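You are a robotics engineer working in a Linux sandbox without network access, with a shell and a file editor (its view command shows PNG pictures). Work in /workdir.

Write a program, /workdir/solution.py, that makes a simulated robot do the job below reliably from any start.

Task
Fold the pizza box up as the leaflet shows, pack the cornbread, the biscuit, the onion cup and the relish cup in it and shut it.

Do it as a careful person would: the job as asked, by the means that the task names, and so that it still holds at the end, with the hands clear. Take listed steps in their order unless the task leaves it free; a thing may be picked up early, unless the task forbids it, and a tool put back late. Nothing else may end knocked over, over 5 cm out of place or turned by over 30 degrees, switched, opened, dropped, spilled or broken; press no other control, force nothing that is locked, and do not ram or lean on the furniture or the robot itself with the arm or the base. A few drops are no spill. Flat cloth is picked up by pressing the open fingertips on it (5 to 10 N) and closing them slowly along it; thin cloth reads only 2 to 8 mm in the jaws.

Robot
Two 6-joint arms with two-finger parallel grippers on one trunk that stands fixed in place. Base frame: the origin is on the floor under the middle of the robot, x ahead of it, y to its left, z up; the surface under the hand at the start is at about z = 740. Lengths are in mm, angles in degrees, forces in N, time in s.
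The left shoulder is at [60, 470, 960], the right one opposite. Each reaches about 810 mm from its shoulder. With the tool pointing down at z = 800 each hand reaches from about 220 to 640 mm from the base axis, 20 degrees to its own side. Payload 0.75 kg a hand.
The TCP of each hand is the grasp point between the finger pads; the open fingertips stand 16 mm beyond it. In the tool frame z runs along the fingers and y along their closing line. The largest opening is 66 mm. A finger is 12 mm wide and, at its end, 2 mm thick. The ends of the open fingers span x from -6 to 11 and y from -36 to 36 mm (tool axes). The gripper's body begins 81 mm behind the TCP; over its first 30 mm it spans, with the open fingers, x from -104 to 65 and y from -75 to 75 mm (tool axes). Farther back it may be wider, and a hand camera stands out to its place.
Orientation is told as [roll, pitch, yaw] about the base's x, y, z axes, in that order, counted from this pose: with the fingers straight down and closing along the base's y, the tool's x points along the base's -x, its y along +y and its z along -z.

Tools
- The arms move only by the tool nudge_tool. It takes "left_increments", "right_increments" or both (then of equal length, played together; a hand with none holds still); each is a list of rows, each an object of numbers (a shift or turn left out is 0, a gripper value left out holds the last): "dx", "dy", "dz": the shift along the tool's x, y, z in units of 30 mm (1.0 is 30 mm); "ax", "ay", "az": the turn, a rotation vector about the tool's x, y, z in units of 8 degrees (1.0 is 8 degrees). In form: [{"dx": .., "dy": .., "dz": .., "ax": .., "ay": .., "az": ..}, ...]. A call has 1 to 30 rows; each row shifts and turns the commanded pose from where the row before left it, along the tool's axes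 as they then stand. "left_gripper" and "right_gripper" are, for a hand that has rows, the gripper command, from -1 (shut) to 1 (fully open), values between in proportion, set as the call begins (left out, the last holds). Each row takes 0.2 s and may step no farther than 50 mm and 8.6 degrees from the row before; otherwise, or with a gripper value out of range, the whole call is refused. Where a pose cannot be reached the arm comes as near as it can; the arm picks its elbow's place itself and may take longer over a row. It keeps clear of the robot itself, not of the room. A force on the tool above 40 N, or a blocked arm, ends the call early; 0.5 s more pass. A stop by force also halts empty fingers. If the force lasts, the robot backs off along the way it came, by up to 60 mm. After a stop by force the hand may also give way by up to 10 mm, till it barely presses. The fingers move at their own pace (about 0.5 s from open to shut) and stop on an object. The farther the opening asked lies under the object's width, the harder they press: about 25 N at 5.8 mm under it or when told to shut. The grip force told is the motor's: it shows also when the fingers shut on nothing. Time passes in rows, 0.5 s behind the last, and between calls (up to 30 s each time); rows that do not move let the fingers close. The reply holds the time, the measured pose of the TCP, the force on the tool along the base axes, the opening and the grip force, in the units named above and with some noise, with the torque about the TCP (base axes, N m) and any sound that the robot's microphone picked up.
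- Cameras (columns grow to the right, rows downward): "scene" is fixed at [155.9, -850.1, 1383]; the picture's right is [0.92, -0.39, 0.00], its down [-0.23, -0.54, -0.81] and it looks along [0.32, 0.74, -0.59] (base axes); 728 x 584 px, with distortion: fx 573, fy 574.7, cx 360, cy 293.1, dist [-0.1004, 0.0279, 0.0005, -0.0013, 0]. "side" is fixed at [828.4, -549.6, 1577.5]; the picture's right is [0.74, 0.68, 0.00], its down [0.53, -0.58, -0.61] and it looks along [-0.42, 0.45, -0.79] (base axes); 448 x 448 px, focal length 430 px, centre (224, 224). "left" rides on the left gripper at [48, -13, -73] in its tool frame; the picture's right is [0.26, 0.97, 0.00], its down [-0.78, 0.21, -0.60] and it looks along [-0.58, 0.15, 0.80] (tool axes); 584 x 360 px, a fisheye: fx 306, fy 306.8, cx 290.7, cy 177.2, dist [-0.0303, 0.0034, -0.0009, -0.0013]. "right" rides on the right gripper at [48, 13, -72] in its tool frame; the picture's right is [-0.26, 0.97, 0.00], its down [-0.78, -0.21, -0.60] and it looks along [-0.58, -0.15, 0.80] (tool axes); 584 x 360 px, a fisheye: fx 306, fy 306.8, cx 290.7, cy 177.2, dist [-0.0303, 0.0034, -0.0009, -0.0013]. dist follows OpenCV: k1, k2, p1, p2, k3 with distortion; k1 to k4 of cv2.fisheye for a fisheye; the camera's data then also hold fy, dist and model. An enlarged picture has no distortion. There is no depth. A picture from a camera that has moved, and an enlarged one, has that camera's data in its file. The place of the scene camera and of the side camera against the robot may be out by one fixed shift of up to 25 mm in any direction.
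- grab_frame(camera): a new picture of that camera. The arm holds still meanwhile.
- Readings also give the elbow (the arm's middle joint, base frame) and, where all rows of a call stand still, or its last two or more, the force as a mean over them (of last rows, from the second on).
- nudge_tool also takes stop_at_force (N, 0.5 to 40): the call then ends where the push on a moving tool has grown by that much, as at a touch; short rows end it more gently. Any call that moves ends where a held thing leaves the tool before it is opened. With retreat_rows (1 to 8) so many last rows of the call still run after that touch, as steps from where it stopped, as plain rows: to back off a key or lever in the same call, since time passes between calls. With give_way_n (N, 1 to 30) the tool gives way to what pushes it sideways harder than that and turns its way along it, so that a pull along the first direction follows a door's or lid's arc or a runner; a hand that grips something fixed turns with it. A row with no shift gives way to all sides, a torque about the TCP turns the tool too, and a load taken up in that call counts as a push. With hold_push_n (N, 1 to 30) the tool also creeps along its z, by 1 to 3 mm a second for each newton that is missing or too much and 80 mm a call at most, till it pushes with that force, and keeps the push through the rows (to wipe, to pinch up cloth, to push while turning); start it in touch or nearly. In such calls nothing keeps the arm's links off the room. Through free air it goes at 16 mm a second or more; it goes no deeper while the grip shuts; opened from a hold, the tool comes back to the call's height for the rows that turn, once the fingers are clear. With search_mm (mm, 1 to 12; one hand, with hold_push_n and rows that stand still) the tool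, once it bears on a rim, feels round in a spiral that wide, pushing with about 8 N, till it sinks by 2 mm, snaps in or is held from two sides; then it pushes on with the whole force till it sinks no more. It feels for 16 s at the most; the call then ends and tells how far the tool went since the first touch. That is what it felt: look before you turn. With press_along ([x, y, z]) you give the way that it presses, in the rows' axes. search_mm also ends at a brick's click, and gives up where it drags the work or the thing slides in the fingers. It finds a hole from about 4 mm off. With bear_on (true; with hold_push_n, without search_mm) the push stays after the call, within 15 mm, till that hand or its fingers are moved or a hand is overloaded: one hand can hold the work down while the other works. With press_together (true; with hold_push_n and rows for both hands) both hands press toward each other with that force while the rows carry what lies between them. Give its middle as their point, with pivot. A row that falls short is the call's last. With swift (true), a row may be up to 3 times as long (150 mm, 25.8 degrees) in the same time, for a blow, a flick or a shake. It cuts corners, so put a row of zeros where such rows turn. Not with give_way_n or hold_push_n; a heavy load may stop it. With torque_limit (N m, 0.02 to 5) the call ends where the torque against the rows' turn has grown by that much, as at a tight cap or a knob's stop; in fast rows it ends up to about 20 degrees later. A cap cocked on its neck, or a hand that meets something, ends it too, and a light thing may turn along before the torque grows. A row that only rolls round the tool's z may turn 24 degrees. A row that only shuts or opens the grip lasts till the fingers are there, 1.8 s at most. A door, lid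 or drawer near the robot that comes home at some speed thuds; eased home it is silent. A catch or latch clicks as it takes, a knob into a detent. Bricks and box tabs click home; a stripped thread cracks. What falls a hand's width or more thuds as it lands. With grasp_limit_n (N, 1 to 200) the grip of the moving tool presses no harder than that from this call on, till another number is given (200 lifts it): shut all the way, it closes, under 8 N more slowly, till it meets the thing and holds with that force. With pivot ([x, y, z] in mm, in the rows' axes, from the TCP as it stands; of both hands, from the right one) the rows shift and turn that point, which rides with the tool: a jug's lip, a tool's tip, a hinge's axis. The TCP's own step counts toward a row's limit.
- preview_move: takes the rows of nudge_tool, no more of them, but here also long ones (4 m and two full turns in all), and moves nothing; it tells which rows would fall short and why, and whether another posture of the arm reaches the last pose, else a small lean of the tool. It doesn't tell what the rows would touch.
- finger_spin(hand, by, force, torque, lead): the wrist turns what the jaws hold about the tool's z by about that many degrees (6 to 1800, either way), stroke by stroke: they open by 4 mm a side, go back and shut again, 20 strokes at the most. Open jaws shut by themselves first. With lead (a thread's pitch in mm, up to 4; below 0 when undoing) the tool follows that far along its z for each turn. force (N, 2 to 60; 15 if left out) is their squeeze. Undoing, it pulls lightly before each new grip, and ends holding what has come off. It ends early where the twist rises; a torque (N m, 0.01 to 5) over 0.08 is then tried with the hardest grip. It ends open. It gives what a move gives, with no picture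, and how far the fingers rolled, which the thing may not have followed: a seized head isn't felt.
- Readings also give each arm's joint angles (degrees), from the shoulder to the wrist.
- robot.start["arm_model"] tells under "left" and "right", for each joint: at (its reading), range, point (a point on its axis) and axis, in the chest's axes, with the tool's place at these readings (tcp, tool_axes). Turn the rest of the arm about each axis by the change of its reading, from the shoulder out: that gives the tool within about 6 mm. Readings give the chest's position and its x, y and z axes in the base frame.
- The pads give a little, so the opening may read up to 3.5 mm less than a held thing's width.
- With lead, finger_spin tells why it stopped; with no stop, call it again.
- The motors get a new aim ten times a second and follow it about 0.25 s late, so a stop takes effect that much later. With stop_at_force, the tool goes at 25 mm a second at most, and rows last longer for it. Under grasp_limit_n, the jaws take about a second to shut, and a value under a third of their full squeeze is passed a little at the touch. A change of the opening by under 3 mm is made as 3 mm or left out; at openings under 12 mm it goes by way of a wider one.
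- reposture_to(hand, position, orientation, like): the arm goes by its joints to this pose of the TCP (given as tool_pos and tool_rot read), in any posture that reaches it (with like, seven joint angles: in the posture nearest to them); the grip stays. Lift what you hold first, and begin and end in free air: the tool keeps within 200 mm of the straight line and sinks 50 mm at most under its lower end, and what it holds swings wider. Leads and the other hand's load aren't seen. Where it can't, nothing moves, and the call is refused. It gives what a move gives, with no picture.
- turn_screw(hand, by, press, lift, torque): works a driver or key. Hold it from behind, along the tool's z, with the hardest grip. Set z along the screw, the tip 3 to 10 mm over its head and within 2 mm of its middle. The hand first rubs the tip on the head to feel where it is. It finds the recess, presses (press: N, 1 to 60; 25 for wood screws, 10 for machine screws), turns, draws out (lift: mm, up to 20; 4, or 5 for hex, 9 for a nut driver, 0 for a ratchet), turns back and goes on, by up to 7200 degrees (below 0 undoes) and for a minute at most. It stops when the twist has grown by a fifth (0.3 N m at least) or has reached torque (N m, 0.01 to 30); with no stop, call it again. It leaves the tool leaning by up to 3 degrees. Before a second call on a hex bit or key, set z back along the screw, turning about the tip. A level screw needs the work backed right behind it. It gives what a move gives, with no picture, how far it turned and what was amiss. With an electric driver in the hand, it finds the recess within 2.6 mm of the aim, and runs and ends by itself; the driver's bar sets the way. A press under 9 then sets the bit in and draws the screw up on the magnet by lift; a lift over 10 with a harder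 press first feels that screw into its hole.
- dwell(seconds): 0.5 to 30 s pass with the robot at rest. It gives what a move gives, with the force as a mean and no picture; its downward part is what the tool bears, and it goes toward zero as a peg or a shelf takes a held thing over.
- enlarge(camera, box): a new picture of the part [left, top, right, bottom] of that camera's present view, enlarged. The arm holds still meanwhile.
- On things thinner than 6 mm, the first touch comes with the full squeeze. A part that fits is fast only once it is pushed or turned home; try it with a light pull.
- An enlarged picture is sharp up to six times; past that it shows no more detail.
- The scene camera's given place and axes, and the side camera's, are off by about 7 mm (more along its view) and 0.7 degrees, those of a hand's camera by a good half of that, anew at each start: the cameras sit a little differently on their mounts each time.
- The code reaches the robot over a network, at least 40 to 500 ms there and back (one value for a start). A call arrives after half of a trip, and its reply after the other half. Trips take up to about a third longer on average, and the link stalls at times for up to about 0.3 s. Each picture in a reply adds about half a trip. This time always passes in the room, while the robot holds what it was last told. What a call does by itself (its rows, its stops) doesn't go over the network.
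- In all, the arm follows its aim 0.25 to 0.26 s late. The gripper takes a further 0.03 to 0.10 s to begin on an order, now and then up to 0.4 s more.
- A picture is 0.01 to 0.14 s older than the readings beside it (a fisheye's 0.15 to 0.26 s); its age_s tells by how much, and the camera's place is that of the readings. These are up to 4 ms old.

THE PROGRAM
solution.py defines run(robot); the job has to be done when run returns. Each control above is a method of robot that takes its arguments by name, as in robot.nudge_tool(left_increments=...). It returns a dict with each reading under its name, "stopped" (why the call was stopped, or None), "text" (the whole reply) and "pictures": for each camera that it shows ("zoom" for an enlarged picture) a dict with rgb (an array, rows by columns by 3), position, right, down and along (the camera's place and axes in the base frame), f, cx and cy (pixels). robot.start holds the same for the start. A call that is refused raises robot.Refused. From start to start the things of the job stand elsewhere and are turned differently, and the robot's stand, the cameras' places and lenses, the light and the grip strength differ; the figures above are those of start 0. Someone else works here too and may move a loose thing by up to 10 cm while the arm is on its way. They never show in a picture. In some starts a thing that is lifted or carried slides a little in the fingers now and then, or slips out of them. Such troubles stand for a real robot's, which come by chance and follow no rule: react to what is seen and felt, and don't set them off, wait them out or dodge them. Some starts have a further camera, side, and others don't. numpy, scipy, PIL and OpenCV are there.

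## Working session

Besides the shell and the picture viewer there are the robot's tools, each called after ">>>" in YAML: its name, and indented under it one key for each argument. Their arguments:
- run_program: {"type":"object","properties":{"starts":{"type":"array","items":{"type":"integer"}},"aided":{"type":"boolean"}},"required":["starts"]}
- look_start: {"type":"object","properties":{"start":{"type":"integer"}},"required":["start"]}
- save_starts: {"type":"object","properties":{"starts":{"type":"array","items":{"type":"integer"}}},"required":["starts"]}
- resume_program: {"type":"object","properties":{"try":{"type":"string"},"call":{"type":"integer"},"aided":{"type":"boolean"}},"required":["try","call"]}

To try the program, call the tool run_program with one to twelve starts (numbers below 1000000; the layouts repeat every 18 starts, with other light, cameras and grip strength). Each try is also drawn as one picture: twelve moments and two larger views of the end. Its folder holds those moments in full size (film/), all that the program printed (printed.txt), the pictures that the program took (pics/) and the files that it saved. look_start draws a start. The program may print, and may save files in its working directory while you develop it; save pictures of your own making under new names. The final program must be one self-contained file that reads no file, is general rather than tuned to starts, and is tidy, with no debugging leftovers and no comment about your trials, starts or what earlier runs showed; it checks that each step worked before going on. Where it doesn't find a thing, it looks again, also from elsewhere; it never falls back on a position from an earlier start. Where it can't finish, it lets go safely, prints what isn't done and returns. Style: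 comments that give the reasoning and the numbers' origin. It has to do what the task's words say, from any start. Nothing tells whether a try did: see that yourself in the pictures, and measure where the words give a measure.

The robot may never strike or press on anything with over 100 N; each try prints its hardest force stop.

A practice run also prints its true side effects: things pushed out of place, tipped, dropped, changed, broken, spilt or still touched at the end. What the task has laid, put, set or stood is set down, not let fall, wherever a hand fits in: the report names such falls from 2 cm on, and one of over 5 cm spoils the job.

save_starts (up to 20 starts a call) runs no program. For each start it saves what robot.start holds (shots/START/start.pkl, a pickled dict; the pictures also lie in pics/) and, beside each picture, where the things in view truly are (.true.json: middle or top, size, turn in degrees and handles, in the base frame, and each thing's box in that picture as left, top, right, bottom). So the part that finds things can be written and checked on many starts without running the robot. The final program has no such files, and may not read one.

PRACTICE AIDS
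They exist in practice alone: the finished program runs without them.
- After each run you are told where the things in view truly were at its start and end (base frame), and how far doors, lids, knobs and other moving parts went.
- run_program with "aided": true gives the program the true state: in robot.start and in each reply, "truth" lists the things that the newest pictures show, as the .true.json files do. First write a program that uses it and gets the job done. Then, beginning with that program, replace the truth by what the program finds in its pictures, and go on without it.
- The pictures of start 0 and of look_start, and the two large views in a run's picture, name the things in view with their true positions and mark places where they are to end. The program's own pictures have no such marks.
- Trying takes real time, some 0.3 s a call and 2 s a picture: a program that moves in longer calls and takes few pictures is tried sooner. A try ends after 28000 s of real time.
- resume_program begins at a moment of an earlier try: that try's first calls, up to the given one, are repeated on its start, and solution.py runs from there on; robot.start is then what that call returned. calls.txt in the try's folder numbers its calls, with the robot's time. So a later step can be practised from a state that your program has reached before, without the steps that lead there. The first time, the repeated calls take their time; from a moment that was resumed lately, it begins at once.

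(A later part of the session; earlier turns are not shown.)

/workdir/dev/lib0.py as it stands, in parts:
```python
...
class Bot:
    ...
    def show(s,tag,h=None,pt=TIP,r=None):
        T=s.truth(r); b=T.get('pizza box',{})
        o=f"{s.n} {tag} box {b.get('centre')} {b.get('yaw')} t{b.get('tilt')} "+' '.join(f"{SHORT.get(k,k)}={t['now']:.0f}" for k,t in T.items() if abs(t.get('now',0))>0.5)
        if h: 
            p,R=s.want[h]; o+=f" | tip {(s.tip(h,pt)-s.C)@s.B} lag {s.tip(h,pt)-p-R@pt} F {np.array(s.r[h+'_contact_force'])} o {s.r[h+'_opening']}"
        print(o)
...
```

>>> run_program:
  starts: [1009,1010,1011,1012,1015,1016,1017,1020,1023,1025]

```text
start 1009: the program ran to its end; ended at 1434 s after 801 calls; force stops 0; side effects: none; picture: runs/065_start1009/film.png
truly, at the start (base frame, mm): pizza box middle [438.0, -76.0, 753.0], turned 180.0 degrees; cornbread middle [323.0, 236.0, 776.0], turned -88.0 degrees; pizza box inside top [438.0, -78.0, 755.0], turned 180.0 degrees; biscuit middle [397.0, 241.0, 769.0], turned 91.0 degrees; onion cup middle [481.0, 237.0, 766.0], turned 90.0 degrees; relish cup middle [560.0, 236.0, 766.0], turned 90.0 degrees; sheet pan middle [443.0, 333.0, 757.0], turned 141.0 degrees; pizza box right side middle [319.0, -75.0, 753.0], turned to 0.0 degrees (shut 90.0, open 0.0); pizza box right front ear middle [321.0, 47.0, 753.0], turned to -0.0 degrees (shut 90.0, open 0.0); black packing board middle [437.0, -98.0, 746.0], turned -90.0 degrees; pizza box front wall middle [439.0, 47.0, 753.0], turned to 0.0 degrees (shut 90.0, open 0.0); pizza box right back ear middle [319.0, -198.0, 753.0], turned to 0.0 degrees (shut 90.0, open 0.0); pizza box wall top middle [439.0, 77.0, 754.0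], turned to 0.0 degrees (shut 90.0, open 0.0); pizza box back wall middle [437.0, -200.0, 753.0], turned to 0.0 degrees (shut 90.0, open 0.0); pizza box inner wall middle [439.0, 106.0, 754.0], turned to 0.0 degrees (shut 90.0, open 0.0); pizza box left side middle [556.0, -77.0, 753.0], turned to 0.0 degrees (shut 90.0, open 0.0)
truly, at the end (base frame, mm): pizza box wall top middle [385.0, 48.0, 806.0], turned to 94.6 degrees (shut 90.0, open 0.0); pizza box front wall middle [385.0, 52.0, 780.0], turned to 89.5 degrees (shut 90.0, open 0.0); pizza box inner wall middle [385.0, 45.0, 780.0], turned to 84.6 degrees (shut 90.0, open 0.0); pizza box lid flap middle [385.0, 40.0, 780.0], turned to 86.2 degrees (shut 90.0, open 0.0); sheet pan middle [443.0, 334.0, 756.0], turned 141.0 degrees; pizza box lid middle [386.0, -52.0, 804.0], turned to 93.6 degrees (shut 90.0, open 0.0); pizza box right lid wing middle [300.0, -49.0, 783.0], turned to 93.4 degrees (shut 90.0, open 0.0); pizza box right side middle [294.0, -45.0, 780.0], turned to 89.8 degrees (shut 90.0, open 0.0); pizza box left lid wing middle [471.0, -49.0, 783.0], turned to 94.3 degrees (shut 90.0, open 0.0); pizza box left side middle [477.0, -45.0, 780.0], turned to 89.8 degrees (shut 90.0, open 0.0); pizza box back wall middle [386.0, -143.0, 780.0], turned to 87.7 degrees (shut 90.0, open 0.0); black packing board middle [437.0, -98.0, 746.0], turned -90.0 degrees
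truly, parts that move: pizza box right side turns from 90 (shut) to 0 (open) degrees: 0 at the start, 0 to 137.7 on the way, 89.8 at the end; pizza box right front ear turns from 90 (shut) to 0 (open) degrees: -0 at the start, -4.6 to 146.9 on the way, 89.6 at the end; pizza box front wall turns from 90 (shut) to 0 (open) degrees: 0 at the start, -7.6 to 90.4 on the way, 89.5 at the end; pizza box right back ear turns from 90 (shut) to 0 (open) degrees: 0 at the start, -4.7 to 150.9 on the way, 89.5 at the end; pizza box wall top turns from 90 (shut) to 0 (open) degrees: 0 at the start, -0.3 to 95 on the way, 94.6 at the end; pizza box back wall turns from 90 (shut) to 0 (open) degrees: 0 at the start, 0 to 87.7 on the way, 87.7 at the end; pizza box inner wall turns from 90 (shut) to 0 (open) degrees: 0 at the start, 0 to 110.2 on the way, 84.6 at the end; pizza box left side turns from 90 (shut) to 0 (open) degrees: 0 at the start, 0 to 138.9 on the way, 89.8 at the end
Trouble (raise the far side): a pose was out of reach
The box is folded, packed and shut.

start 1010: the program ran to its end; ended at 1244 s after 741 calls; force stops 0; side effects: none; picture: runs/065_start1010/film.png
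truly, at the start (base frame, mm): pizza box middle [446.0, -103.0, 753.0], turned -179.0 degrees; cornbread middle [321.0, 208.0, 766.0], turned -86.0 degrees; pizza box inside top [446.0, -105.0, 755.0], turned -179.0 degrees; biscuit middle [401.0, 209.0, 765.0], turned 91.0 degrees; onion cup middle [480.0, 211.0, 766.0], turned 91.0 degrees; relish cup middle [561.0, 217.0, 775.0], turned 92.0 degrees; pizza box right side middle [328.0, -106.0, 753.0], turned to -0.0 degrees (shut 90.0, open 0.0); sheet pan middle [469.0, 303.0, 757.0], turned 69.0 degrees; pizza box right front ear middle [325.0, 17.0, 753.0], turned to 0.0 degrees (shut 90.0, open 0.0); pizza box right back ear middle [330.0, -228.0, 753.0], turned to 0.0 degrees (shut 90.0, open 0.0); black packing board middle [446.0, -125.0, 746.0], turned -89.0 degrees; pizza box front wall middle [443.0, 20.0, 753.0], turned to 0.0 degrees (shut 90.0, open 0.0); pizza box inner wall middle [442.0, 79.0, 753.0], turned to 0.0 degrees (shut 90.0, open 0.0); pizza box wall top middle [443.0, 50.0, 753.0], turned to 0.0 degrees (shut 90.0, open 0.0); pizza box back wall middle [448.0, -226.0, 753.0], turned to -0.0 degrees (shut 90.0, open 0.0); pizza box right lid wing middle [343.0, -350.0, 753.0], turned to 0.0 degrees (shut 90.0, open 0.0)
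truly, at the end (base frame, mm): pizza box wall top middle [377.0, 35.0, 806.0], turned to 94.8 degrees (shut 90.0, open 0.0); pizza box front wall middle [377.0, 39.0, 780.0], turned to 89.5 degrees (shut 90.0, open 0.0); pizza box inner wall middle [377.0, 31.0, 780.0], turned to 84.4 degrees (shut 90.0, open 0.0); pizza box lid flap middle [377.0, 27.0, 782.0], turned to 86.8 degrees (shut 90.0, open 0.0); sheet pan middle [469.0, 304.0, 756.0], turned 69.0 degrees; pizza box lid middle [377.0, -65.0, 805.0], turned to 93.0 degrees (shut 90.0, open 0.0); pizza box right lid wing middle [291.0, -62.0, 785.0], turned to 91.2 degrees (shut 90.0, open 0.0); pizza box right side middle [286.0, -59.0, 780.0], turned to 89.8 degrees (shut 90.0, open 0.0); pizza box left side middle [469.0, -58.0, 780.0], turned to 89.8 degrees (shut 90.0, open 0.0); pizza box back wall middle [378.0, -156.0, 780.0], turned to 87.7 degrees (shut 90.0, open 0.0); pizza box right back ear middle [315.0, -152.0, 780.0], turned to 89.5 degrees (shut 90.0, open 0.0); black packing board middle [446.0, -125.0, 746.0], turned -89.0 degrees
truly, parts that move: pizza box right side turns from 90 (shut) to 0 (open) degrees: -0 at the start, -0 to 138.2 on the way, 89.8 at the end; pizza box right front ear turns from 90 (shut) to 0 (open) degrees: 0 at the start, -5.2 to 145.9 on the way, 89.6 at the end; pizza box right back ear turns from 90 (shut) to 0 (open) degrees: 0 at the start, -5.4 to 149.9 on the way, 89.5 at the end; pizza box front wall turns from 90 (shut) to 0 (open) degrees: 0 at the start, -7 to 90.4 on the way, 89.5 at the end; pizza box inner wall turns from 90 (shut) to 0 (open) degrees: 0 at the start, 0 to 110 on the way, 84.4 at the end; pizza box wall top turns from 90 (shut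) to 0 (open) degrees: 0 at the start, 0 to 95 on the way, 94.8 at the end; pizza box back wall turns from 90 (shut) to 0 (open) degrees: -0 at the start, -0 to 89.5 on the way, 87.7 at the end; pizza box right lid wing turns from 90 (shut) to 0 (open) degrees: 0 at the start, 0 to 155.3 on the way, 91.2 at the end
The box is folded, packed and shut.

start 1011: the program ran to its end; ended at 1908 s after 911 calls; force stops 0; side effects: none; picture: runs/065_start1011/film.png
truly, at the start (base frame, mm): pizza box middle [449.0, -138.0, 753.0], turned 180.0 degrees; cornbread middle [328.0, 174.0, 772.0], turned -86.0 degrees; pizza box inside top [449.0, -140.0, 755.0], turned 180.0 degrees; biscuit middle [409.0, 179.0, 775.0], turned 88.0 degrees; onion cup middle [491.0, 175.0, 766.0], turned 90.0 degrees; relish cup middle [570.0, 175.0, 766.0], turned 90.0 degrees; pizza box right side middle [331.0, -138.0, 753.0], turned to 0.0 degrees (shut 90.0, open 0.0); pizza box inner wall middle [450.0, 44.0, 754.0], turned to 0.0 degrees (shut 90.0, open 0.0); pizza box right front ear middle [332.0, -15.0, 753.0], turned to -0.0 degrees (shut 90.0, open 0.0); sheet pan middle [487.0, 272.0, 757.0], turned 117.0 degrees; pizza box right back ear middle [331.0, -260.0, 753.0], turned to 0.0 degrees (shut 90.0, open 0.0); pizza box wall top middle [450.0, 15.0, 754.0], turned to 0.0 degrees (shut 90.0, open 0.0); black packing board middle [449.0, -160.0, 746.0], turned -90.0 degrees; pizza box front wall middle [450.0, -15.0, 753.0], turned to 0.0 degrees (shut 90.0, open 0.0); pizza box back wall middle [449.0, -261.0, 753.0], turned to 0.0 degrees (shut 90.0, open 0.0); pizza box left side middle [568.0, -138.0, 753.0], turned to 0.0 degrees (shut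 90.0, open 0.0)
truly, at the end (base frame, mm): pizza box middle [395.0, -212.0, 754.0], turned -168.0 degrees; cornbread middle [319.0, 177.0, 766.0], turned -83.0 degrees; pizza box inside top [396.0, -213.0, 755.0], turned -168.0 degrees; biscuit middle [406.0, 191.0, 780.0], turned 89.0 degrees; onion cup middle [490.0, 175.0, 766.0], turned 90.0 degrees; relish cup middle [569.0, 175.0, 766.0], turned 90.0 degrees; pizza box lid flap middle [444.0, -451.0, 943.0], turned to 78.4 degrees (shut 90.0, open 0.0); pizza box right lid wing middle [348.0, -410.0, 872.0], turned to 93.2 degrees (shut 90.0, open 0.0); pizza box wall top middle [377.0, -120.0, 806.0], turned to 94.9 degrees (shut 90.0, open 0.0); pizza box lid middle [435.0, -406.0, 856.0], turned to 10.9 degrees (shut 90.0, open 0.0); pizza box front wall middle [376.0, -117.0, 780.0], turned to 89.5 degrees (shut 90.0, open 0.0); pizza box inner wall middle [378.0, -124.0, 780.0], turned to 84.3 degrees (shut 90.0, open 0.0); pizza box left lid wing middle [516.0, -375.0, 872.0], turned to 93.1 degrees (shut 90.0, open 0.0); black packing board middle [449.0, -159.0, 746.0], turned -90.0 degrees; pizza box left side middle [485.0, -194.0, 780.0], turned to 89.8 degrees (shut 90.0, open 0.0); pizza box right side middle [306.0, -230.0, 780.0], turned to 89.8 degrees (shut 90.0, open 0.0)
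truly, parts that move: pizza box right side turns from 90 (shut) to 0 (open) degrees: 0 at the start, 0 to 137.6 on the way, 89.8 at the end; pizza box inner wall turns from 90 (shut) to 0 (open) degrees: 0 at the start, 0 to 109.3 on the way, 84.3 at the end; pizza box right front ear turns from 90 (shut) to 0 (open) degrees: -0 at the start, -4.4 to 146.7 on the way, 89.6 at the end; pizza box right back ear turns from 90 (shut) to 0 (open) degrees: 0 at the start, -4.6 to 149.8 on the way, 88.6 at the end; pizza box wall top turns from 90 (shut) to 0 (open) degrees: 0 at the start, -0.1 to 95.1 on the way, 94.9 at the end; pizza box front wall turns from 90 (shut) to 0 (open) degrees: 0 at the start, -7.3 to 90.4 on the way, 89.5 at the end; pizza box back wall turns from 90 (shut) to 0 (open) degrees: 0 at the start, 0 to 39.2 on the way, 38.4 at the end; pizza box left side turns from 90 (shut) to 0 (open) degrees: 0 at the start, 0 to 138.6 on the way, 89.8 at the end
Trouble (pack the cornbread): the box has been moved
Trouble (slide the box into place): the left hand does not hold the front wall
Trouble (slide the box into place): the left hand does not hold the front wall
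Trouble (slide the box into place): the left hand does not hold the front wall
Trouble (slide the box into place): the left hand does not hold the front wall
Trouble (pack the cornbread): the cornbread is out of reach
Trouble (slide the box into place): the left hand does not hold the front wall
Trouble (slide the box into place): the left hand does not hold the front wall
Trouble (slide the box into place): the left hand does not hold the front wall
Trouble (slide the box into place): the left hand does not hold the front wall
Trouble (pack the cornbread): the cornbread is out of reach
Trouble (slide the box into place): the left hand does not hold the front wall
Trouble (slide the box into place): the left hand does not hold the front wall
Trouble (slide the box into place): the left hand does not hold the front wall
Trouble (slide the box into place): the left hand does not hold the front wall
Trouble (pack the cornbread): the cornbread is out of reach
Gave up: could not pack the cornbread.  Not done: pack the cornbread; pack the biscuit; pack the onion cup; pack the relish cup; shut the lid

start 1012: the program ran to its end; ended at 1335 s after 753 calls; force stops 0; side effects: none; picture: runs/065_start1012/film.png
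truly, at the start (base frame, mm): pizza box middle [494.0, -171.0, 753.0], turned -179.0 degrees; cornbread middle [351.0, 140.0, 776.0], turned -86.0 degrees; pizza box inside top [494.0, -173.0, 755.0], turned -179.0 degrees; biscuit middle [431.0, 141.0, 769.0], turned 91.0 degrees; onion cup middle [530.0, 143.0, 766.0], turned 91.0 degrees; relish cup middle [609.0, 144.0, 766.0], turned 91.0 degrees; sheet pan middle [493.0, 218.0, 757.0], turned -46.0 degrees; pizza box right side middle [376.0, -173.0, 753.0], turned to -0.0 degrees (shut 90.0, open 0.0); pizza box right front ear middle [374.0, -51.0, 753.0], turned to -0.0 degrees (shut 90.0, open 0.0); pizza box inner wall middle [491.0, 11.0, 753.0], turned to 0.0 degrees (shut 90.0, open 0.0); pizza box right back ear middle [378.0, -296.0, 753.0], turned to 0.0 degrees (shut 90.0, open 0.0); pizza box wall top middle [492.0, -18.0, 753.0], turned to 0.0 degrees (shut 90.0, open 0.0); black packing board middle [494.0, -193.0, 746.0], turned -89.0 degrees; pizza box front wall middle [492.0, -48.0, 753.0], turned to -0.0 degrees (shut 90.0, open 0.0); pizza box back wall middle [496.0, -294.0, 753.0], turned to 0.0 degrees (shut 90.0, open 0.0); pizza box right lid wing middle [390.0, -418.0, 753.0], turned to 0.0 degrees (shut 90.0, open 0.0)
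truly, at the end (base frame, mm): pizza box middle [384.0, -69.0, 753.0], turned 179.0 degrees; pizza box wall top middle [385.0, 24.0, 806.0], turned to 93.8 degrees (shut 90.0, open 0.0); pizza box front wall middle [385.0, 28.0, 780.0], turned to 89.5 degrees (shut 90.0, open 0.0); pizza box inner wall middle [385.0, 21.0, 780.0], turned to 85.4 degrees (shut 90.0, open 0.0); pizza box lid flap middle [385.0, 16.0, 783.0], turned to 86.9 degrees (shut 90.0, open 0.0); sheet pan middle [492.0, 219.0, 757.0], turned -46.0 degrees; pizza box lid middle [384.0, -76.0, 806.0], turned to 92.8 degrees (shut 90.0, open 0.0); pizza box right lid wing middle [297.0, -72.0, 785.0], turned to 92.5 degrees (shut 90.0, open 0.0); pizza box right side middle [292.0, -68.0, 780.0], turned to 89.8 degrees (shut 90.0, open 0.0); pizza box left lid wing middle [469.0, -74.0, 785.0], turned to 94.0 degrees (shut 90.0, open 0.0); pizza box left side middle [475.0, -70.0, 780.0], turned to 89.8 degrees (shut 90.0, open 0.0); pizza box back wall middle [382.0, -167.0, 780.0], turned to 87.7 degrees (shut 90.0, open 0.0); black packing board middle [494.0, -192.0, 746.0], turned -89.0 degrees
truly, parts that move: pizza box right side turns from 90 (shut) to 0 (open) degrees: -0 at the start, -0.1 to 138.7 on the way, 89.8 at the end; pizza box right front ear turns from 90 (shut) to 0 (open) degrees: -0 at the start, -6.1 to 146.4 on the way, 89.6 at the end; pizza box inner wall turns from 90 (shut) to 0 (open) degrees: 0 at the start, 0 to 108.8 on the way, 85.4 at the end; pizza box right back ear turns from 90 (shut) to 0 (open) degrees: 0 at the start, -6.3 to 150.6 on the way, 89.5 at the end; pizza box wall top turns from 90 (shut) to 0 (open) degrees: 0 at the start, 0 to 95.1 on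 the way, 93.8 at the end; pizza box front wall turns from 90 (shut) to 0 (open) degrees: -0 at the start, -7.2 to 90.5 on the way, 89.5 at the end; pizza box back wall turns from 90 (shut) to 0 (open) degrees: 0 at the start, 0 to 90.1 on the way, 87.7 at the end; pizza box right lid wing turns from 90 (shut) to 0 (open) degrees: 0 at the start, 0 to 158.1 on the way, 92.5 at the end
The box is folded, packed and shut.

start 1015: the program ran to its end; ended at 1356 s after 747 calls; force stops 0; side effects: none; picture: runs/065_start1015/film.png
truly, at the start (base frame, mm): pizza box middle [445.0, -137.0, 753.0], turned 179.0 degrees; cornbread middle [331.0, 177.0, 770.0], turned -88.0 degrees; pizza box inside top [445.0, -139.0, 755.0], turned 179.0 degrees; biscuit middle [411.0, 177.0, 769.0], turned 89.0 degrees; onion cup middle [488.0, 179.0, 774.0], turned 88.0 degrees; relish cup middle [569.0, 175.0, 766.0], turned 89.0 degrees; sheet pan middle [422.0, 200.0, 757.0], turned 112.0 degrees; pizza box right side middle [327.0, -136.0, 753.0], turned to 0.0 degrees (shut 90.0, open 0.0); pizza box right front ear middle [329.0, -13.0, 753.0], turned to -0.0 degrees (shut 90.0, open 0.0); pizza box inner wall middle [447.0, 46.0, 753.0], turned to 0.0 degrees (shut 90.0, open 0.0); pizza box wall top middle [447.0, 16.0, 753.0], turned to -0.0 degrees (shut 90.0, open 0.0); pizza box front wall middle [447.0, -14.0, 753.0], turned to -0.0 degrees (shut 90.0, open 0.0); pizza box right back ear middle [326.0, -258.0, 753.0], turned to 0.0 degrees (shut 90.0, open 0.0); black packing board middle [445.0, -159.0, 746.0], turned -91.0 degrees; pizza box back wall middle [444.0, -260.0, 753.0], turned to -0.0 degrees (shut 90.0, open 0.0); pizza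 box left front ear middle [565.0, -16.0, 753.0], turned to -0.0 degrees (shut 90.0, open 0.0)
truly, at the end (base frame, mm): pizza box wall top middle [380.0, 35.0, 806.0], turned to 94.8 degrees (shut 90.0, open 0.0); sheet pan middle [421.0, 201.0, 757.0], turned 112.0 degrees; pizza box front wall middle [380.0, 39.0, 780.0], turned to 89.5 degrees (shut 90.0, open 0.0); pizza box inner wall middle [380.0, 32.0, 780.0], turned to 84.5 degrees (shut 90.0, open 0.0); pizza box lid flap middle [380.0, 27.0, 779.0], turned to 86.0 degrees (shut 90.0, open 0.0); pizza box lid middle [377.0, -65.0, 804.0], turned to 93.8 degrees (shut 90.0, open 0.0); pizza box right lid wing middle [292.0, -60.0, 783.0], turned to 93.6 degrees (shut 90.0, open 0.0); pizza box right side middle [286.0, -56.0, 780.0], turned to 89.8 degrees (shut 90.0, open 0.0); pizza box left lid wing middle [463.0, -64.0, 783.0], turned to 95.0 degrees (shut 90.0, open 0.0); pizza box left side middle [469.0, -60.0, 780.0], turned to 89.8 degrees (shut 90.0, open 0.0); pizza box back wall middle [375.0, -156.0, 780.0], turned to 87.7 degrees (shut 90.0, open 0.0); black packing board middle [445.0, -158.0, 746.0], turned -91.0 degrees
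truly, parts that move: pizza box right side turns from 90 (shut) to 0 (open) degrees: 0 at the start, 0 to 138.3 on the way, 89.8 at the end; pizza box right front ear turns from 90 (shut) to 0 (open) degrees: -0 at the start, -5.4 to 146.9 on the way, 89.6 at the end; pizza box inner wall turns from 90 (shut) to 0 (open) degrees: 0 at the start, 0 to 110.3 on the way, 84.5 at the end; pizza box wall top turns from 90 (shut) to 0 (open) degrees: -0 at the start, -0.1 to 95.3 on the way, 94.8 at the end; pizza box front wall turns from 90 (shut) to 0 (open) degrees: -0 at the start, -7.6 to 90.4 on the way, 89.5 at the end; pizza box right back ear turns from 90 (shut) to 0 (open) degrees: 0 at the start, -5.6 to 150.4 on the way, 88.9 at the end; pizza box back wall turns from 90 (shut) to 0 (open) degrees: -0 at the start, -0 to 89.7 on the way, 87.7 at the end; pizza box left front ear turns from 90 (shut) to 0 (open) degrees: -0 at the start, -6.4 to 145.9 on the way, 89.6 at the end
The box is folded, packed and shut.

start 1016: the program ran to its end; ended at 1325 s after 753 calls; force stops 0; side effects: none; picture: runs/065_start1016/film.png
truly, at the start (base frame, mm): pizza box middle [441.0, -55.0, 753.0], turned 179.0 degrees; cornbread middle [326.0, 259.0, 770.0], turned -88.0 degrees; pizza box inside top [441.0, -57.0, 755.0], turned 179.0 degrees; biscuit middle [399.0, 245.0, 773.0], turned 102.0 degrees; onion cup middle [476.0, 254.0, 770.0], turned 101.0 degrees; relish cup middle [553.0, 269.0, 770.0], turned 101.0 degrees; pizza box right side middle [323.0, -54.0, 753.0], turned to 0.0 degrees (shut 90.0, open 0.0); pizza box right front ear middle [324.0, 69.0, 753.0], turned to -0.0 degrees (shut 90.0, open 0.0); black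 packing board middle [441.0, -77.0, 746.0], turned -91.0 degrees; pizza box front wall middle [442.0, 68.0, 753.0], turned to -0.0 degrees (shut 90.0, open 0.0); pizza box right back ear middle [322.0, -177.0, 753.0], turned to 0.0 degrees (shut 90.0, open 0.0); sheet pan middle [426.0, 275.0, 757.0], turned -92.0 degrees; pizza box wall top middle [442.0, 98.0, 753.0], turned to -0.0 degrees (shut 90.0, open 0.0); pizza box back wall middle [440.0, -178.0, 753.0], turned to -0.0 degrees (shut 90.0, open 0.0); pizza box inner wall middle [442.0, 127.0, 753.0], turned to 0.0 degrees (shut 90.0, open 0.0); pizza box left side middle [559.0, -56.0, 753.0], turned to 0.0 degrees (shut 90.0, open 0.0)
truly, at the end (base frame, mm): pizza box wall top middle [383.0, 39.0, 806.0], turned to 94.4 degrees (shut 90.0, open 0.0); pizza box front wall middle [383.0, 43.0, 780.0], turned to 89.5 degrees (shut 90.0, open 0.0); sheet pan middle [425.0, 276.0, 757.0], turned -92.0 degrees; pizza box inner wall middle [383.0, 36.0, 780.0], turned to 84.8 degrees (shut 90.0, open 0.0); pizza box lid middle [383.0, -61.0, 803.0], turned to 94.2 degrees (shut 90.0, open 0.0); pizza box right side middle [291.0, -54.0, 780.0], turned to 89.8 degrees (shut 90.0, open 0.0); pizza box left lid wing middle [468.0, -58.0, 782.0], turned to 95.1 degrees (shut 90.0, open 0.0); pizza box left side middle [474.0, -54.0, 780.0], turned to 89.8 degrees (shut 90.0, open 0.0); pizza box back wall middle [383.0, -152.0, 780.0], turned to 87.8 degrees (shut 90.0, open 0.0); black packing board middle [440.0, -76.0, 746.0], turned -91.0 degrees
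truly, parts that move: pizza box right side turns from 90 (shut) to 0 (open) degrees: 0 at the start, 0 to 137 on the way, 89.8 at the end; pizza box right front ear turns from 90 (shut) to 0 (open) degrees: -0 at the start, -3.6 to 146.4 on the way, 89.6 at the end; pizza box front wall turns from 90 (shut) to 0 (open) degrees: -0 at the start, -6.8 to 90.4 on the way, 89.5 at the end; pizza box right back ear turns from 90 (shut) to 0 (open) degrees: 0 at the start, -3.9 to 150.9 on the way, 89.5 at the end; pizza box wall top turns from 90 (shut) to 0 (open) degrees: -0 at the start, -0.2 to 94.9 on the way, 94.4 at the end; pizza box back wall turns from 90 (shut) to 0 (open) degrees: -0 at the start, -0 to 87.8 on the way, 87.8 at the end; pizza box inner wall turns from 90 (shut) to 0 (open) degrees: 0 at the start, 0 to 109 on the way, 84.8 at the end; pizza box left side turns from 90 (shut) to 0 (open) degrees: 0 at the start, 0 to 138.2 on the way, 89.8 at the end
The box is folded, packed and shut.

start 1017: the program ran to its end; ended at 1303 s after 752 calls; force stops 0; side effects: none; picture: runs/065_start1017/film.png
truly, at the start (base frame, mm): pizza box middle [450.0, -177.0, 753.0], turned -176.0 degrees; cornbread middle [368.0, 124.0, 766.0], turned -86.0 degrees; pizza box inside top [450.0, -179.0, 755.0], turned -176.0 degrees; biscuit middle [448.0, 126.0, 765.0], turned 91.0 degrees; onion cup middle [520.0, 153.0, 773.0], turned 80.0 degrees; relish cup middle [595.0, 132.0, 770.0], turned 80.0 degrees; pizza box right side middle [332.0, -185.0, 753.0], turned to -0.0 degrees (shut 90.0, open 0.0); pizza box inner wall middle [438.0, 5.0, 753.0], turned to 0.0 degrees (shut 90.0, open 0.0); pizza box right front ear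 middle [324.0, -62.0, 753.0], turned to -0.0 degrees (shut 90.0, open 0.0); sheet pan middle [516.0, 190.0, 757.0], turned -111.0 degrees; pizza box wall top middle [440.0, -24.0, 753.0], turned to -0.0 degrees (shut 90.0, open 0.0); pizza box front wall middle [442.0, -54.0, 753.0], turned to -0.0 degrees (shut 90.0, open 0.0); pizza box right back ear middle [340.0, -307.0, 753.0], turned to 0.0 degrees (shut 90.0, open 0.0); black packing board middle [495.0, -208.0, 746.0], turned -89.0 degrees; pizza box back wall middle [458.0, -300.0, 753.0], turned to -0.0 degrees (shut 90.0, open 0.0); pizza box left side middle [568.0, -169.0, 753.0], turned to 0.0 degrees (shut 90.0, open 0.0)
truly, at the end (base frame, mm): pizza box wall top middle [382.0, 35.0, 806.0], turned to 94.8 degrees (shut 90.0, open 0.0); pizza box front wall middle [382.0, 39.0, 780.0], turned to 89.5 degrees (shut 90.0, open 0.0); pizza box lid flap middle [382.0, 27.0, 785.0], turned to 87.6 degrees (shut 90.0, open 0.0); pizza box inner wall middle [382.0, 32.0, 780.0], turned to 84.5 degrees (shut 90.0, open 0.0); sheet pan middle [516.0, 191.0, 757.0], turned -111.0 degrees; pizza box lid middle [383.0, -65.0, 807.0], turned to 92.1 degrees (shut 90.0, open 0.0); pizza box right lid wing middle [298.0, -62.0, 786.0], turned to 96.5 degrees (shut 90.0, open 0.0); pizza box right side middle [291.0, -59.0, 780.0], turned to 89.8 degrees (shut 90.0, open 0.0); pizza box left lid wing middle [469.0, -61.0, 786.0], turned to 92.3 degrees (shut 90.0, open 0.0); pizza box left side middle [474.0, -58.0, 780.0], turned to 89.8 degrees (shut 90.0, open 0.0); pizza box back wall middle [383.0, -156.0, 780.0], turned to 87.6 degrees (shut 90.0, open 0.0); black packing board middle [494.0, -208.0,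 746.0], turned -89.0 degrees
truly, parts that move: pizza box right side turns from 90 (shut) to 0 (open) degrees: -0 at the start, -0.1 to 137.8 on the way, 89.8 at the end; pizza box inner wall turns from 90 (shut) to 0 (open) degrees: 0 at the start, 0 to 110 on the way, 84.5 at the end; pizza box right front ear turns from 90 (shut) to 0 (open) degrees: -0 at the start, -4.7 to 145.1 on the way, 89.6 at the end; pizza box wall top turns from 90 (shut) to 0 (open) degrees: -0 at the start, -0.2 to 95 on the way, 94.8 at the end; pizza box front wall turns from 90 (shut) to 0 (open) degrees: -0 at the start, -6.9 to 90.4 on the way, 89.5 at the end; pizza box right back ear turns from 90 (shut) to 0 (open) degrees: 0 at the start, -4.8 to 150.9 on the way, 89.5 at the end; pizza box back wall turns from 90 (shut) to 0 (open) degrees: -0 at the start, -0 to 90.3 on the way, 87.6 at the end; pizza box left side turns from 90 (shut) to 0 (open) degrees: 0 at the start, 0 to 139.1 on the way, 89.8 at the end
The box is folded, packed and shut.

start 1020: the program ran to its end; ended at 1401 s after 790 calls; force stops 0; side effects: none; picture: runs/065_start1020/film.png
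truly, at the start (base frame, mm): pizza box middle [408.0, -102.0, 754.0], turned 180.0 degrees; cornbread middle [305.0, 183.0, 774.0], turned -78.0 degrees; pizza box inside top [408.0, -104.0, 755.0], turned 180.0 degrees; biscuit middle [379.0, 199.0, 769.0], turned 102.0 degrees; onion cup middle [452.0, 222.0, 773.0], turned 101.0 degrees; relish cup middle [528.0, 209.0, 766.0], turned 89.0 degrees; pizza box right side middle [289.0, -102.0, 754.0], turned to -0.0 degrees (shut 90.0, open 0.0); black packing board middle [408.0, -124.0, 746.0], turned -90.0 degrees; pizza box right front ear middle [290.0, 21.0, 754.0], turned to -0.0 degrees (shut 90.0, open 0.0); pizza box front wall middle [408.0, 21.0, 754.0], turned to -0.0 degrees (shut 90.0, open 0.0); pizza box right back ear middle [289.0, -224.0, 753.0], turned to 0.0 degrees (shut 90.0, open 0.0); pizza box wall top middle [408.0, 51.0, 754.0], turned to 0.0 degrees (shut 90.0, open 0.0); pizza box back wall middle [407.0, -225.0, 753.0], turned to 0.0 degrees (shut 90.0, open 0.0); pizza box inner wall middle [408.0, 81.0, 753.0], turned to 0.0 degrees (shut 90.0, open 0.0); pizza box left side middle [526.0, -102.0, 754.0], turned to -0.0 degrees (shut 90.0, open 0.0); sheet pan middle [434.0, 251.0, 757.0], turned -65.0 degrees
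truly, at the end (base frame, mm): pizza box wall top middle [377.0, 43.0, 806.0], turned to 94.5 degrees (shut 90.0, open 0.0); sheet pan middle [433.0, 252.0, 757.0], turned -65.0 degrees; pizza box front wall middle [377.0, 46.0, 780.0], turned to 89.5 degrees (shut 90.0, open 0.0); pizza box inner wall middle [377.0, 39.0, 780.0], turned to 84.7 degrees (shut 90.0, open 0.0); pizza box lid flap middle [377.0, 35.0, 779.0], turned to 86.0 degrees (shut 90.0, open 0.0); pizza box lid middle [378.0, -58.0, 804.0], turned to 93.8 degrees (shut 90.0, open 0.0); pizza box right lid wing middle [293.0, -56.0, 783.0], turned to 95.4 degrees (shut 90.0, open 0.0); pizza box right side middle [286.0, -52.0, 780.0], turned to 89.8 degrees (shut 90.0, open 0.0); pizza box left lid wing middle [463.0, -54.0, 783.0], turned to 95.1 degrees (shut 90.0, open 0.0); pizza box left side middle [469.0, -49.0, 780.0], turned to 89.8 degrees (shut 90.0, open 0.0); pizza box back wall middle [379.0, -148.0, 780.0], turned to 87.7 degrees (shut 90.0, open 0.0); pizza box left back ear middle [441.0, -143.0, 780.0], turned to 89.5 degrees (shut 90.0, open 0.0); black packing board middle [407.0, -123.0, 746.0], turned -90.0 degrees
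truly, parts that move: pizza box right side turns from 90 (shut) to 0 (open) degrees: -0 at the start, -0 to 137.5 on the way, 89.8 at the end; pizza box right front ear turns from 90 (shut) to 0 (open) degrees: -0 at the start, -4.2 to 146.3 on the way, 89.6 at the end; pizza box front wall turns from 90 (shut) to 0 (open) degrees: -0 at the start, -7.6 to 90.4 on the way, 89.5 at the end; pizza box right back ear turns from 90 (shut) to 0 (open) degrees: 0 at the start, -4.3 to 149.7 on the way, 89.5 at the end; pizza box wall top turns from 90 (shut) to 0 (open) degrees: 0 at the start, -0.2 to 95 on the way, 94.5 at the end; pizza box back wall turns from 90 (shut) to 0 (open) degrees: 0 at the start, 0 to 87.7 on the way, 87.7 at the end; pizza box inner wall turns from 90 (shut) to 0 (open) degrees: 0 at the start, 0 to 108.7 on the way, 84.7 at the end; pizza box left side turns from 90 (shut) to 0 (open) degrees: -0 at the start, -0 to 138 on the way, 89.8 at the end
Trouble (pack the cornbread): the cornbread is not in the hand
The box is folded, packed and shut.

start 1023: the program ran to its end; ended at 1250 s after 738 calls; force stops 0; side effects: none; picture: runs/065_start1023/film.png
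truly, at the start (base frame, mm): pizza box middle [448.0, -87.0, 753.0], turned 179.0 degrees; cornbread middle [340.0, 233.0, 774.0], turned -83.0 degrees; pizza box inside top [448.0, -89.0, 755.0], turned 179.0 degrees; biscuit middle [417.0, 227.0, 769.0], turned 89.0 degrees; onion cup middle [493.0, 226.0, 770.0], turned 92.0 degrees; relish cup middle [543.0, 232.0, 770.0], turned 69.0 degrees; pizza box right side middle [329.0, -84.0, 753.0], turned to -0.0 degrees (shut 90.0, open 0.0); pizza box right front ear middle [332.0, 38.0, 753.0], turned to 0.0 degrees (shut 90.0, open 0.0); sheet pan middle [435.0, 245.0, 757.0], turned 75.0 degrees; pizza box right back ear middle [327.0, -207.0, 753.0], turned to 0.0 degrees (shut 90.0, open 0.0); black packing board middle [447.0, -109.0, 746.0], turned -91.0 degrees; pizza box inner wall middle [452.0, 96.0, 753.0], turned to 0.0 degrees (shut 90.0, open 0.0); pizza box front wall middle [450.0, 36.0, 753.0], turned to 0.0 degrees (shut 90.0, open 0.0); pizza box wall top middle [451.0, 66.0, 753.0], turned to 0.0 degrees (shut 90.0, open 0.0); pizza box back wall middle [445.0, -210.0, 753.0], turned to -0.0 degrees (shut 90.0, open 0.0); pizza box right lid wing middle [334.0, -329.0, 753.0], turned to 0.0 degrees (shut 90.0, open 0.0)
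truly, at the end (base frame, mm): pizza box wall top middle [379.0, 38.0, 806.0], turned to 94.8 degrees (shut 90.0, open 0.0); sheet pan middle [434.0, 245.0, 757.0], turned 75.0 degrees; pizza box front wall middle [379.0, 41.0, 780.0], turned to 89.5 degrees (shut 90.0, open 0.0); pizza box inner wall middle [379.0, 34.0, 780.0], turned to 84.4 degrees (shut 90.0, open 0.0); pizza box lid flap middle [379.0, 29.0, 780.0], turned to 86.1 degrees (shut 90.0, open 0.0); pizza box lid middle [379.0, -63.0, 804.0], turned to 93.6 degrees (shut 90.0, open 0.0); pizza box right side middle [287.0, -56.0, 780.0], turned to 89.8 degrees (shut 90.0, open 0.0); pizza box left lid wing middle [463.0, -60.0, 783.0], turned to 97.2 degrees (shut 90.0, open 0.0); pizza box left side middle [470.0, -56.0, 780.0], turned to 89.8 degrees (shut 90.0, open 0.0); pizza box back wall middle [379.0, -154.0, 780.0], turned to 87.7 degrees (shut 90.0, open 0.0); black packing board middle [447.0, -108.0, 746.0], turned -91.0 degrees
truly, parts that move: pizza box right side turns from 90 (shut) to 0 (open) degrees: -0 at the start, -0 to 137.4 on the way, 89.8 at the end; pizza box right front ear turns from 90 (shut) to 0 (open) degrees: 0 at the start, -4 to 146.1 on the way, 89.6 at the end; pizza box right back ear turns from 90 (shut) to 0 (open) degrees: 0 at the start, -4.2 to 149.5 on the way, 89.5 at the end; pizza box inner wall turns from 90 (shut) to 0 (open) degrees: 0 at the start, 0 to 108.9 on the way, 84.4 at the end; pizza box front wall turns from 90 (shut) to 0 (open) degrees: 0 at the start, -8.1 to 90.4 on the way, 89.5 at the end; pizza box wall top turns from 90 (shut) to 0 (open) degrees: 0 at the start, -0.2 to 95 on the way, 94.8 at the end; pizza box back wall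 turns from 90 (shut) to 0 (open) degrees: -0 at the start, -0 to 87.7 on the way, 87.7 at the end; pizza box right lid wing turns from 90 (shut) to 0 (open) degrees: 0 at the start, 0 to 158.1 on the way, 94.1 at the end
The box is folded, packed and shut.

start 1025: the program ran to its end; ended at 1285 s after 759 calls; force stops 0; side effects: none; picture: runs/065_start1025/film.png
truly, at the start (base frame, mm): pizza box middle [440.0, -195.0, 753.0], turned -180.0 degrees; cornbread middle [319.0, 116.0, 766.0], turned -88.0 degrees; pizza box inside top [440.0, -197.0, 755.0], turned -180.0 degrees; biscuit middle [399.0, 137.0, 775.0], turned 90.0 degrees; onion cup middle [483.0, 164.0, 770.0], turned 83.0 degrees; relish cup middle [550.0, 137.0, 773.0], turned 84.0 degrees; sheet pan middle [418.0, 188.0, 757.0], turned 79.0 degrees; pizza box inner wall middle [438.0, -12.0, 753.0], turned to 0.0 degrees (shut 90.0, open 0.0); pizza box wall top middle [438.0, -42.0, 753.0], turned to 0.0 degrees (shut 90.0, open 0.0); pizza box right front ear middle [321.0, -73.0, 753.0], turned to -0.0 degrees (shut 90.0, open 0.0); pizza box right side middle [321.0, -196.0, 753.0], turned to 0.0 degrees (shut 90.0, open 0.0); pizza box front wall middle [439.0, -72.0, 753.0], turned to -0.0 degrees (shut 90.0, open 0.0); pizza box right back ear middle [322.0, -318.0, 753.0], turned to 0.0 degrees (shut 90.0, open 0.0); black packing board middle [440.0, -217.0, 746.0], turned -90.0 degrees; pizza box back wall middle [440.0, -318.0, 753.0], turned to 0.0 degrees (shut 90.0, open 0.0); pizza box left front ear middle [557.0, -72.0, 753.0], turned to -0.0 degrees (shut 90.0, open 0.0)
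truly, at the end (base frame, mm): pizza box middle [380.0, -58.0, 753.0], turned 180.0 degrees; pizza box wall top middle [381.0, 35.0, 806.0], turned to 93.8 degrees (shut 90.0, open 0.0); sheet pan middle [418.0, 189.0, 757.0], turned 79.0 degrees; pizza box front wall middle [381.0, 38.0, 780.0], turned to 89.5 degrees (shut 90.0, open 0.0); pizza box inner wall middle [381.0, 31.0, 780.0], turned to 85.4 degrees (shut 90.0, open 0.0); pizza box lid flap middle [381.0, 27.0, 778.0], turned to 85.5 degrees (shut 90.0, open 0.0); pizza box lid middle [380.0, -65.0, 803.0], turned to 94.3 degrees (shut 90.0, open 0.0); pizza box right side middle [289.0, -58.0, 780.0], turned to 89.8 degrees (shut 90.0, open 0.0); pizza box right lid wing middle [295.0, -62.0, 782.0], turned to 95.3 degrees (shut 90.0, open 0.0); pizza box left side middle [472.0, -59.0, 780.0], turned to 89.8 degrees (shut 90.0, open 0.0); black packing board middle [440.0, -216.0, 746.0], turned -90.0 degrees; pizza box back wall middle [380.0, -156.0, 780.0], turned to 87.8 degrees (shut 90.0, open 0.0)
truly, parts that move: pizza box inner wall turns from 90 (shut) to 0 (open) degrees: 0 at the start, 0 to 109.8 on the way, 85.4 at the end; pizza box wall top turns from 90 (shut) to 0 (open) degrees: 0 at the start, -0.3 to 95 on the way, 93.8 at the end; pizza box right front ear turns from 90 (shut) to 0 (open) degrees: -0 at the start, -4.7 to 146.3 on the way, 89.6 at the end; pizza box right side turns from 90 (shut) to 0 (open) degrees: 0 at the start, 0 to 137.8 on the way, 89.8 at the end; pizza box front wall turns from 90 (shut) to 0 (open) degrees: -0 at the start, -7.8 to 90.5 on the way, 89.5 at the end; pizza box right back ear turns from 90 (shut) to 0 (open) degrees: 0 at the start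, -4.8 to 150.7 on the way, 89.5 at the end; pizza box back wall turns from 90 (shut) to 0 (open) degrees: 0 at the start, -6.1 to 87.8 on the way, 87.8 at the end; pizza box left front ear turns from 90 (shut) to 0 (open) degrees: -0 at the start, -5.9 to 145.2 on the way, 89.6 at the end
The box is folded, packed and shut.
```

```bash
cd /workdir; ls runs/065_start1011 runs/065_start1011/film; ls runs/065_start1011/pics | grep png | sort -n | tail -150 | head -70 | tr '\n' ' '; sed -n 560,640p runs/065_start1011/calls.txt | cut -c1-70 | paste - - 
```

```text
runs/065_start1011:
calls.txt
film
film.png
pics
printed.txt
solution.py

runs/065_start1011/film:
00_0s.png
01_198s.png
02_597s.png
03_950s.png
04_1125s.png
05_1345s.png
06_1514s.png
07_1584s.png
08_1658s.png
09_1736s.png
10_1834s.png
11_1908s.png
512_left.png 513_right.png 516_scene.png 517_side.png 518_left.png 545_scene.png 546_side.png 547_left.png 548_right.png 551_scene.png 552_side.png 553_left.png 562_scene.png 563_side.png 564_left.png 565_right.png 568_scene.png 569_side.png 570_left.png 584_scene.png 585_side.png 586_right.png 599_scene.png 600_side.png 601_left.png 614_scene.png 615_side.png 616_left.png 617_right.png 620_left.png 623_left.png 626_left.png 629_left.png 630_scene.png 631_side.png 635_scene.png 636_side.png 637_left.png 647_scene.png 648_side.png 649_left.png 658_scene.png 659_side.png 660_left.png 661_right.png 664_scene.png 665_side.png 666_left.png 678_scene.png 679_side.png 680_left.png 681_right.png 684_scene.png 685_side.png 686_left.png 698_scene.png 699_side.png 700_left.png 701_right.png 704_scene.png 705_side.png 706_left.png 718_scene.png 719_side.png 720_left.png 721_right.png 735_scene.png 736_side.png 737_left.png 738_right.png 560 1257.2 s nudge_tool	561 1262.2 s dwell
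562 1263.3 s nudge_tool	563 1268.3 s dwell
564 1272.3 s nudge_tool	565 1274.8 s nudge_tool
566 1277.4 s nudge_tool	567 1278.9 s dwell
568 1279.5 s grab_frame	569 1280.4 s grab_frame
570 1281.1 s grab_frame	571 1281.8 s grab_frame
572 1290.5 s nudge_tool	573 1291.9 s dwell
574 1292.4 s grab_frame	575 1294.8 s nudge_tool
576 1296.3 s dwell	577 1296.8 s grab_frame
578 1299.1 s nudge_tool	579 1300.6 s dwell
580 1301.1 s grab_frame	581 1303.1 s nudge_tool
582 1304.6 s dwell	583 1305.1 s grab_frame
584 1305.9 s grab_frame	585 1306.7 s grab_frame
586 1320.2 s nudge_tool	587 1321.8 s nudge_tool
588 1323.3 s dwell	589 1323.9 s grab_frame
590 1324.7 s grab_frame	591 1325.4 s grab_frame
592 1328.9 s nudge_tool	593 1330.0 s nudge_tool
594 1331.2 s nudge_tool	595 1333.0 s nudge_tool
596 1334.2 s nudge_tool	597 1337.8 s nudge_tool
598 1339.3 s dwell	599 1343.3 s nudge_tool
600 1344.8 s nudge_tool	601 1345.3 s grab_frame
602 1346.1 s grab_frame	603 1346.8 s grab_frame
604 1348.7 s nudge_tool	605 1354.5 s nudge_tool
606 1357.2 s nudge_tool	607 1359.2 s nudge_tool
608 1360.3 s nudge_tool	609 1361.9 s nudge_tool
610 1364.1 s nudge_tool	611 1365.6 s dwell
612 1366.1 s grab_frame	613 1367.0 s grab_frame
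614 1367.6 s grab_frame	615 1368.3 s grab_frame
616 1375.6 s nudge_tool	617 1378.2 s nudge_tool
618 1378.6 s grab_frame	619 1379.3 s grab_frame
620 1380.2 s grab_frame	621 1382.4 s nudge_tool
622 1384.4 s dwell	623 1386.3 s dwell
624 1388.5 s dwell	625 1390.5 s dwell
626 1391.7 s nudge_tool	627 1394.2 s nudge_tool
628 1396.3 s nudge_tool	629 1398.4 s nudge_tool
630 1403.4 s nudge_tool	631 1404.8 s dwell
632 1405.3 s grab_frame	633 1406.1 s grab_frame
634 1406.8 s grab_frame	635 1407.7 s grab_frame
636 1413.5 s nudge_tool	637 1416.3 s nudge_tool
638 1416.8 s grab_frame	639 1417.6 s grab_frame
640 1418.3 s grab_frame	
```

View /workdir/runs/065_start1011/film.png

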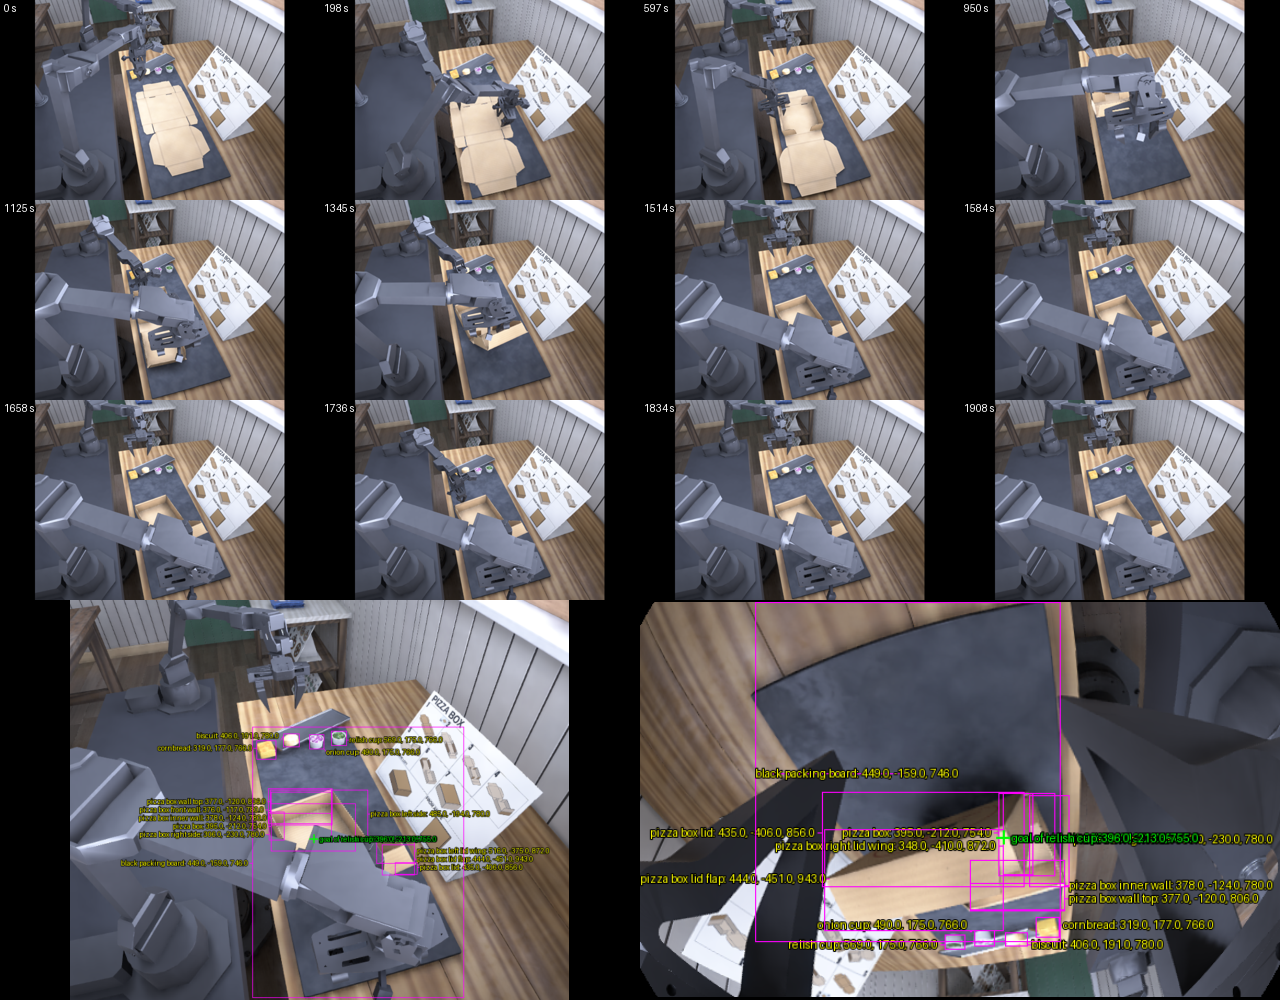

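```bash
cd /workdir; cat dev/tile.py; cat > dev/show.py <<'EOF'
"""python3 dev/show.py run n1 n2 ... -> /tmp/show.png"""
import sys,glob,cv2,numpy as np
d=glob.glob('/workdir/runs/'+sys.argv[1])[0];I=[]
for n in sys.argv[2:]:
    f=glob.glob(f'{d}/pics/{int(n):03d}_*.png')[0];im=cv2.imread(f);k=min(420/im.shape[1],280/im.shape[0]);im=cv2.resize(im,None,fx=k,fy=k,interpolation=cv2.INTER_AREA)
    c=np.zeros((280,420,3),np.uint8);c[:im.shape[0],:im.shape[1]]=im;cv2.putText(c,f.split('/')[-1][:-4],(4,16),0,.5,(0,255,255),1);I.append(c)
while len(I)%3: I.append(0*I[0])
cv2.imwrite('/tmp/show.png',np.vstack([np.hstack(I[i:i+3]) for i in range(0,len(I),3)]))
EOF
python3 dev/show.py 065_start1011 615 636 648 649 659 660 666 679 686
```

```text
import sys,cv2,numpy as np,glob,os
def tile(files,cols,w,out):
    ims=[]
    for f in files:
        im=cv2.imread(f) if isinstance(f,str) else f
        im=cv2.resize(im,(w,int(im.shape[0]*w/im.shape[1])),interpolation=cv2.INTER_AREA)
        if isinstance(f,str): cv2.putText(im,os.path.basename(f)[:-4],(3,16),0,.5,(0,255,255),1)
        ims.append(im)
    rows=[]
    for k in range(0,len(ims),cols):
        r=ims[k:k+cols];h=max(i.shape[0] for i in r)
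        r=[np.pad(i,((0,h-i.shape[0]),(0,0),(0,0))) for i in r]+[np.zeros((h,w,3),np.uint8)]*(cols-len(r))
        rows.append(np.hstack(r))
    cv2.imwrite(out,np.vstack(rows))
if __name__=='__main__':
    d=sys.argv[1]
    d=sorted(glob.glob('runs/*'))[-1] if d=='-' else sorted(glob.glob(f'runs/{d}*'))[0]
    fs=sorted(glob.glob(d+'/pics/*.png'))
    sel=sys.argv[4:]
    fs=[f for s in sel for f in fs if s in os.path.basename(f)] if sel else [f for f in fs if '000_' not in f]
    tile(fs,int(sys.argv[2]),int(sys.argv[3]),'pics/t.png')
```

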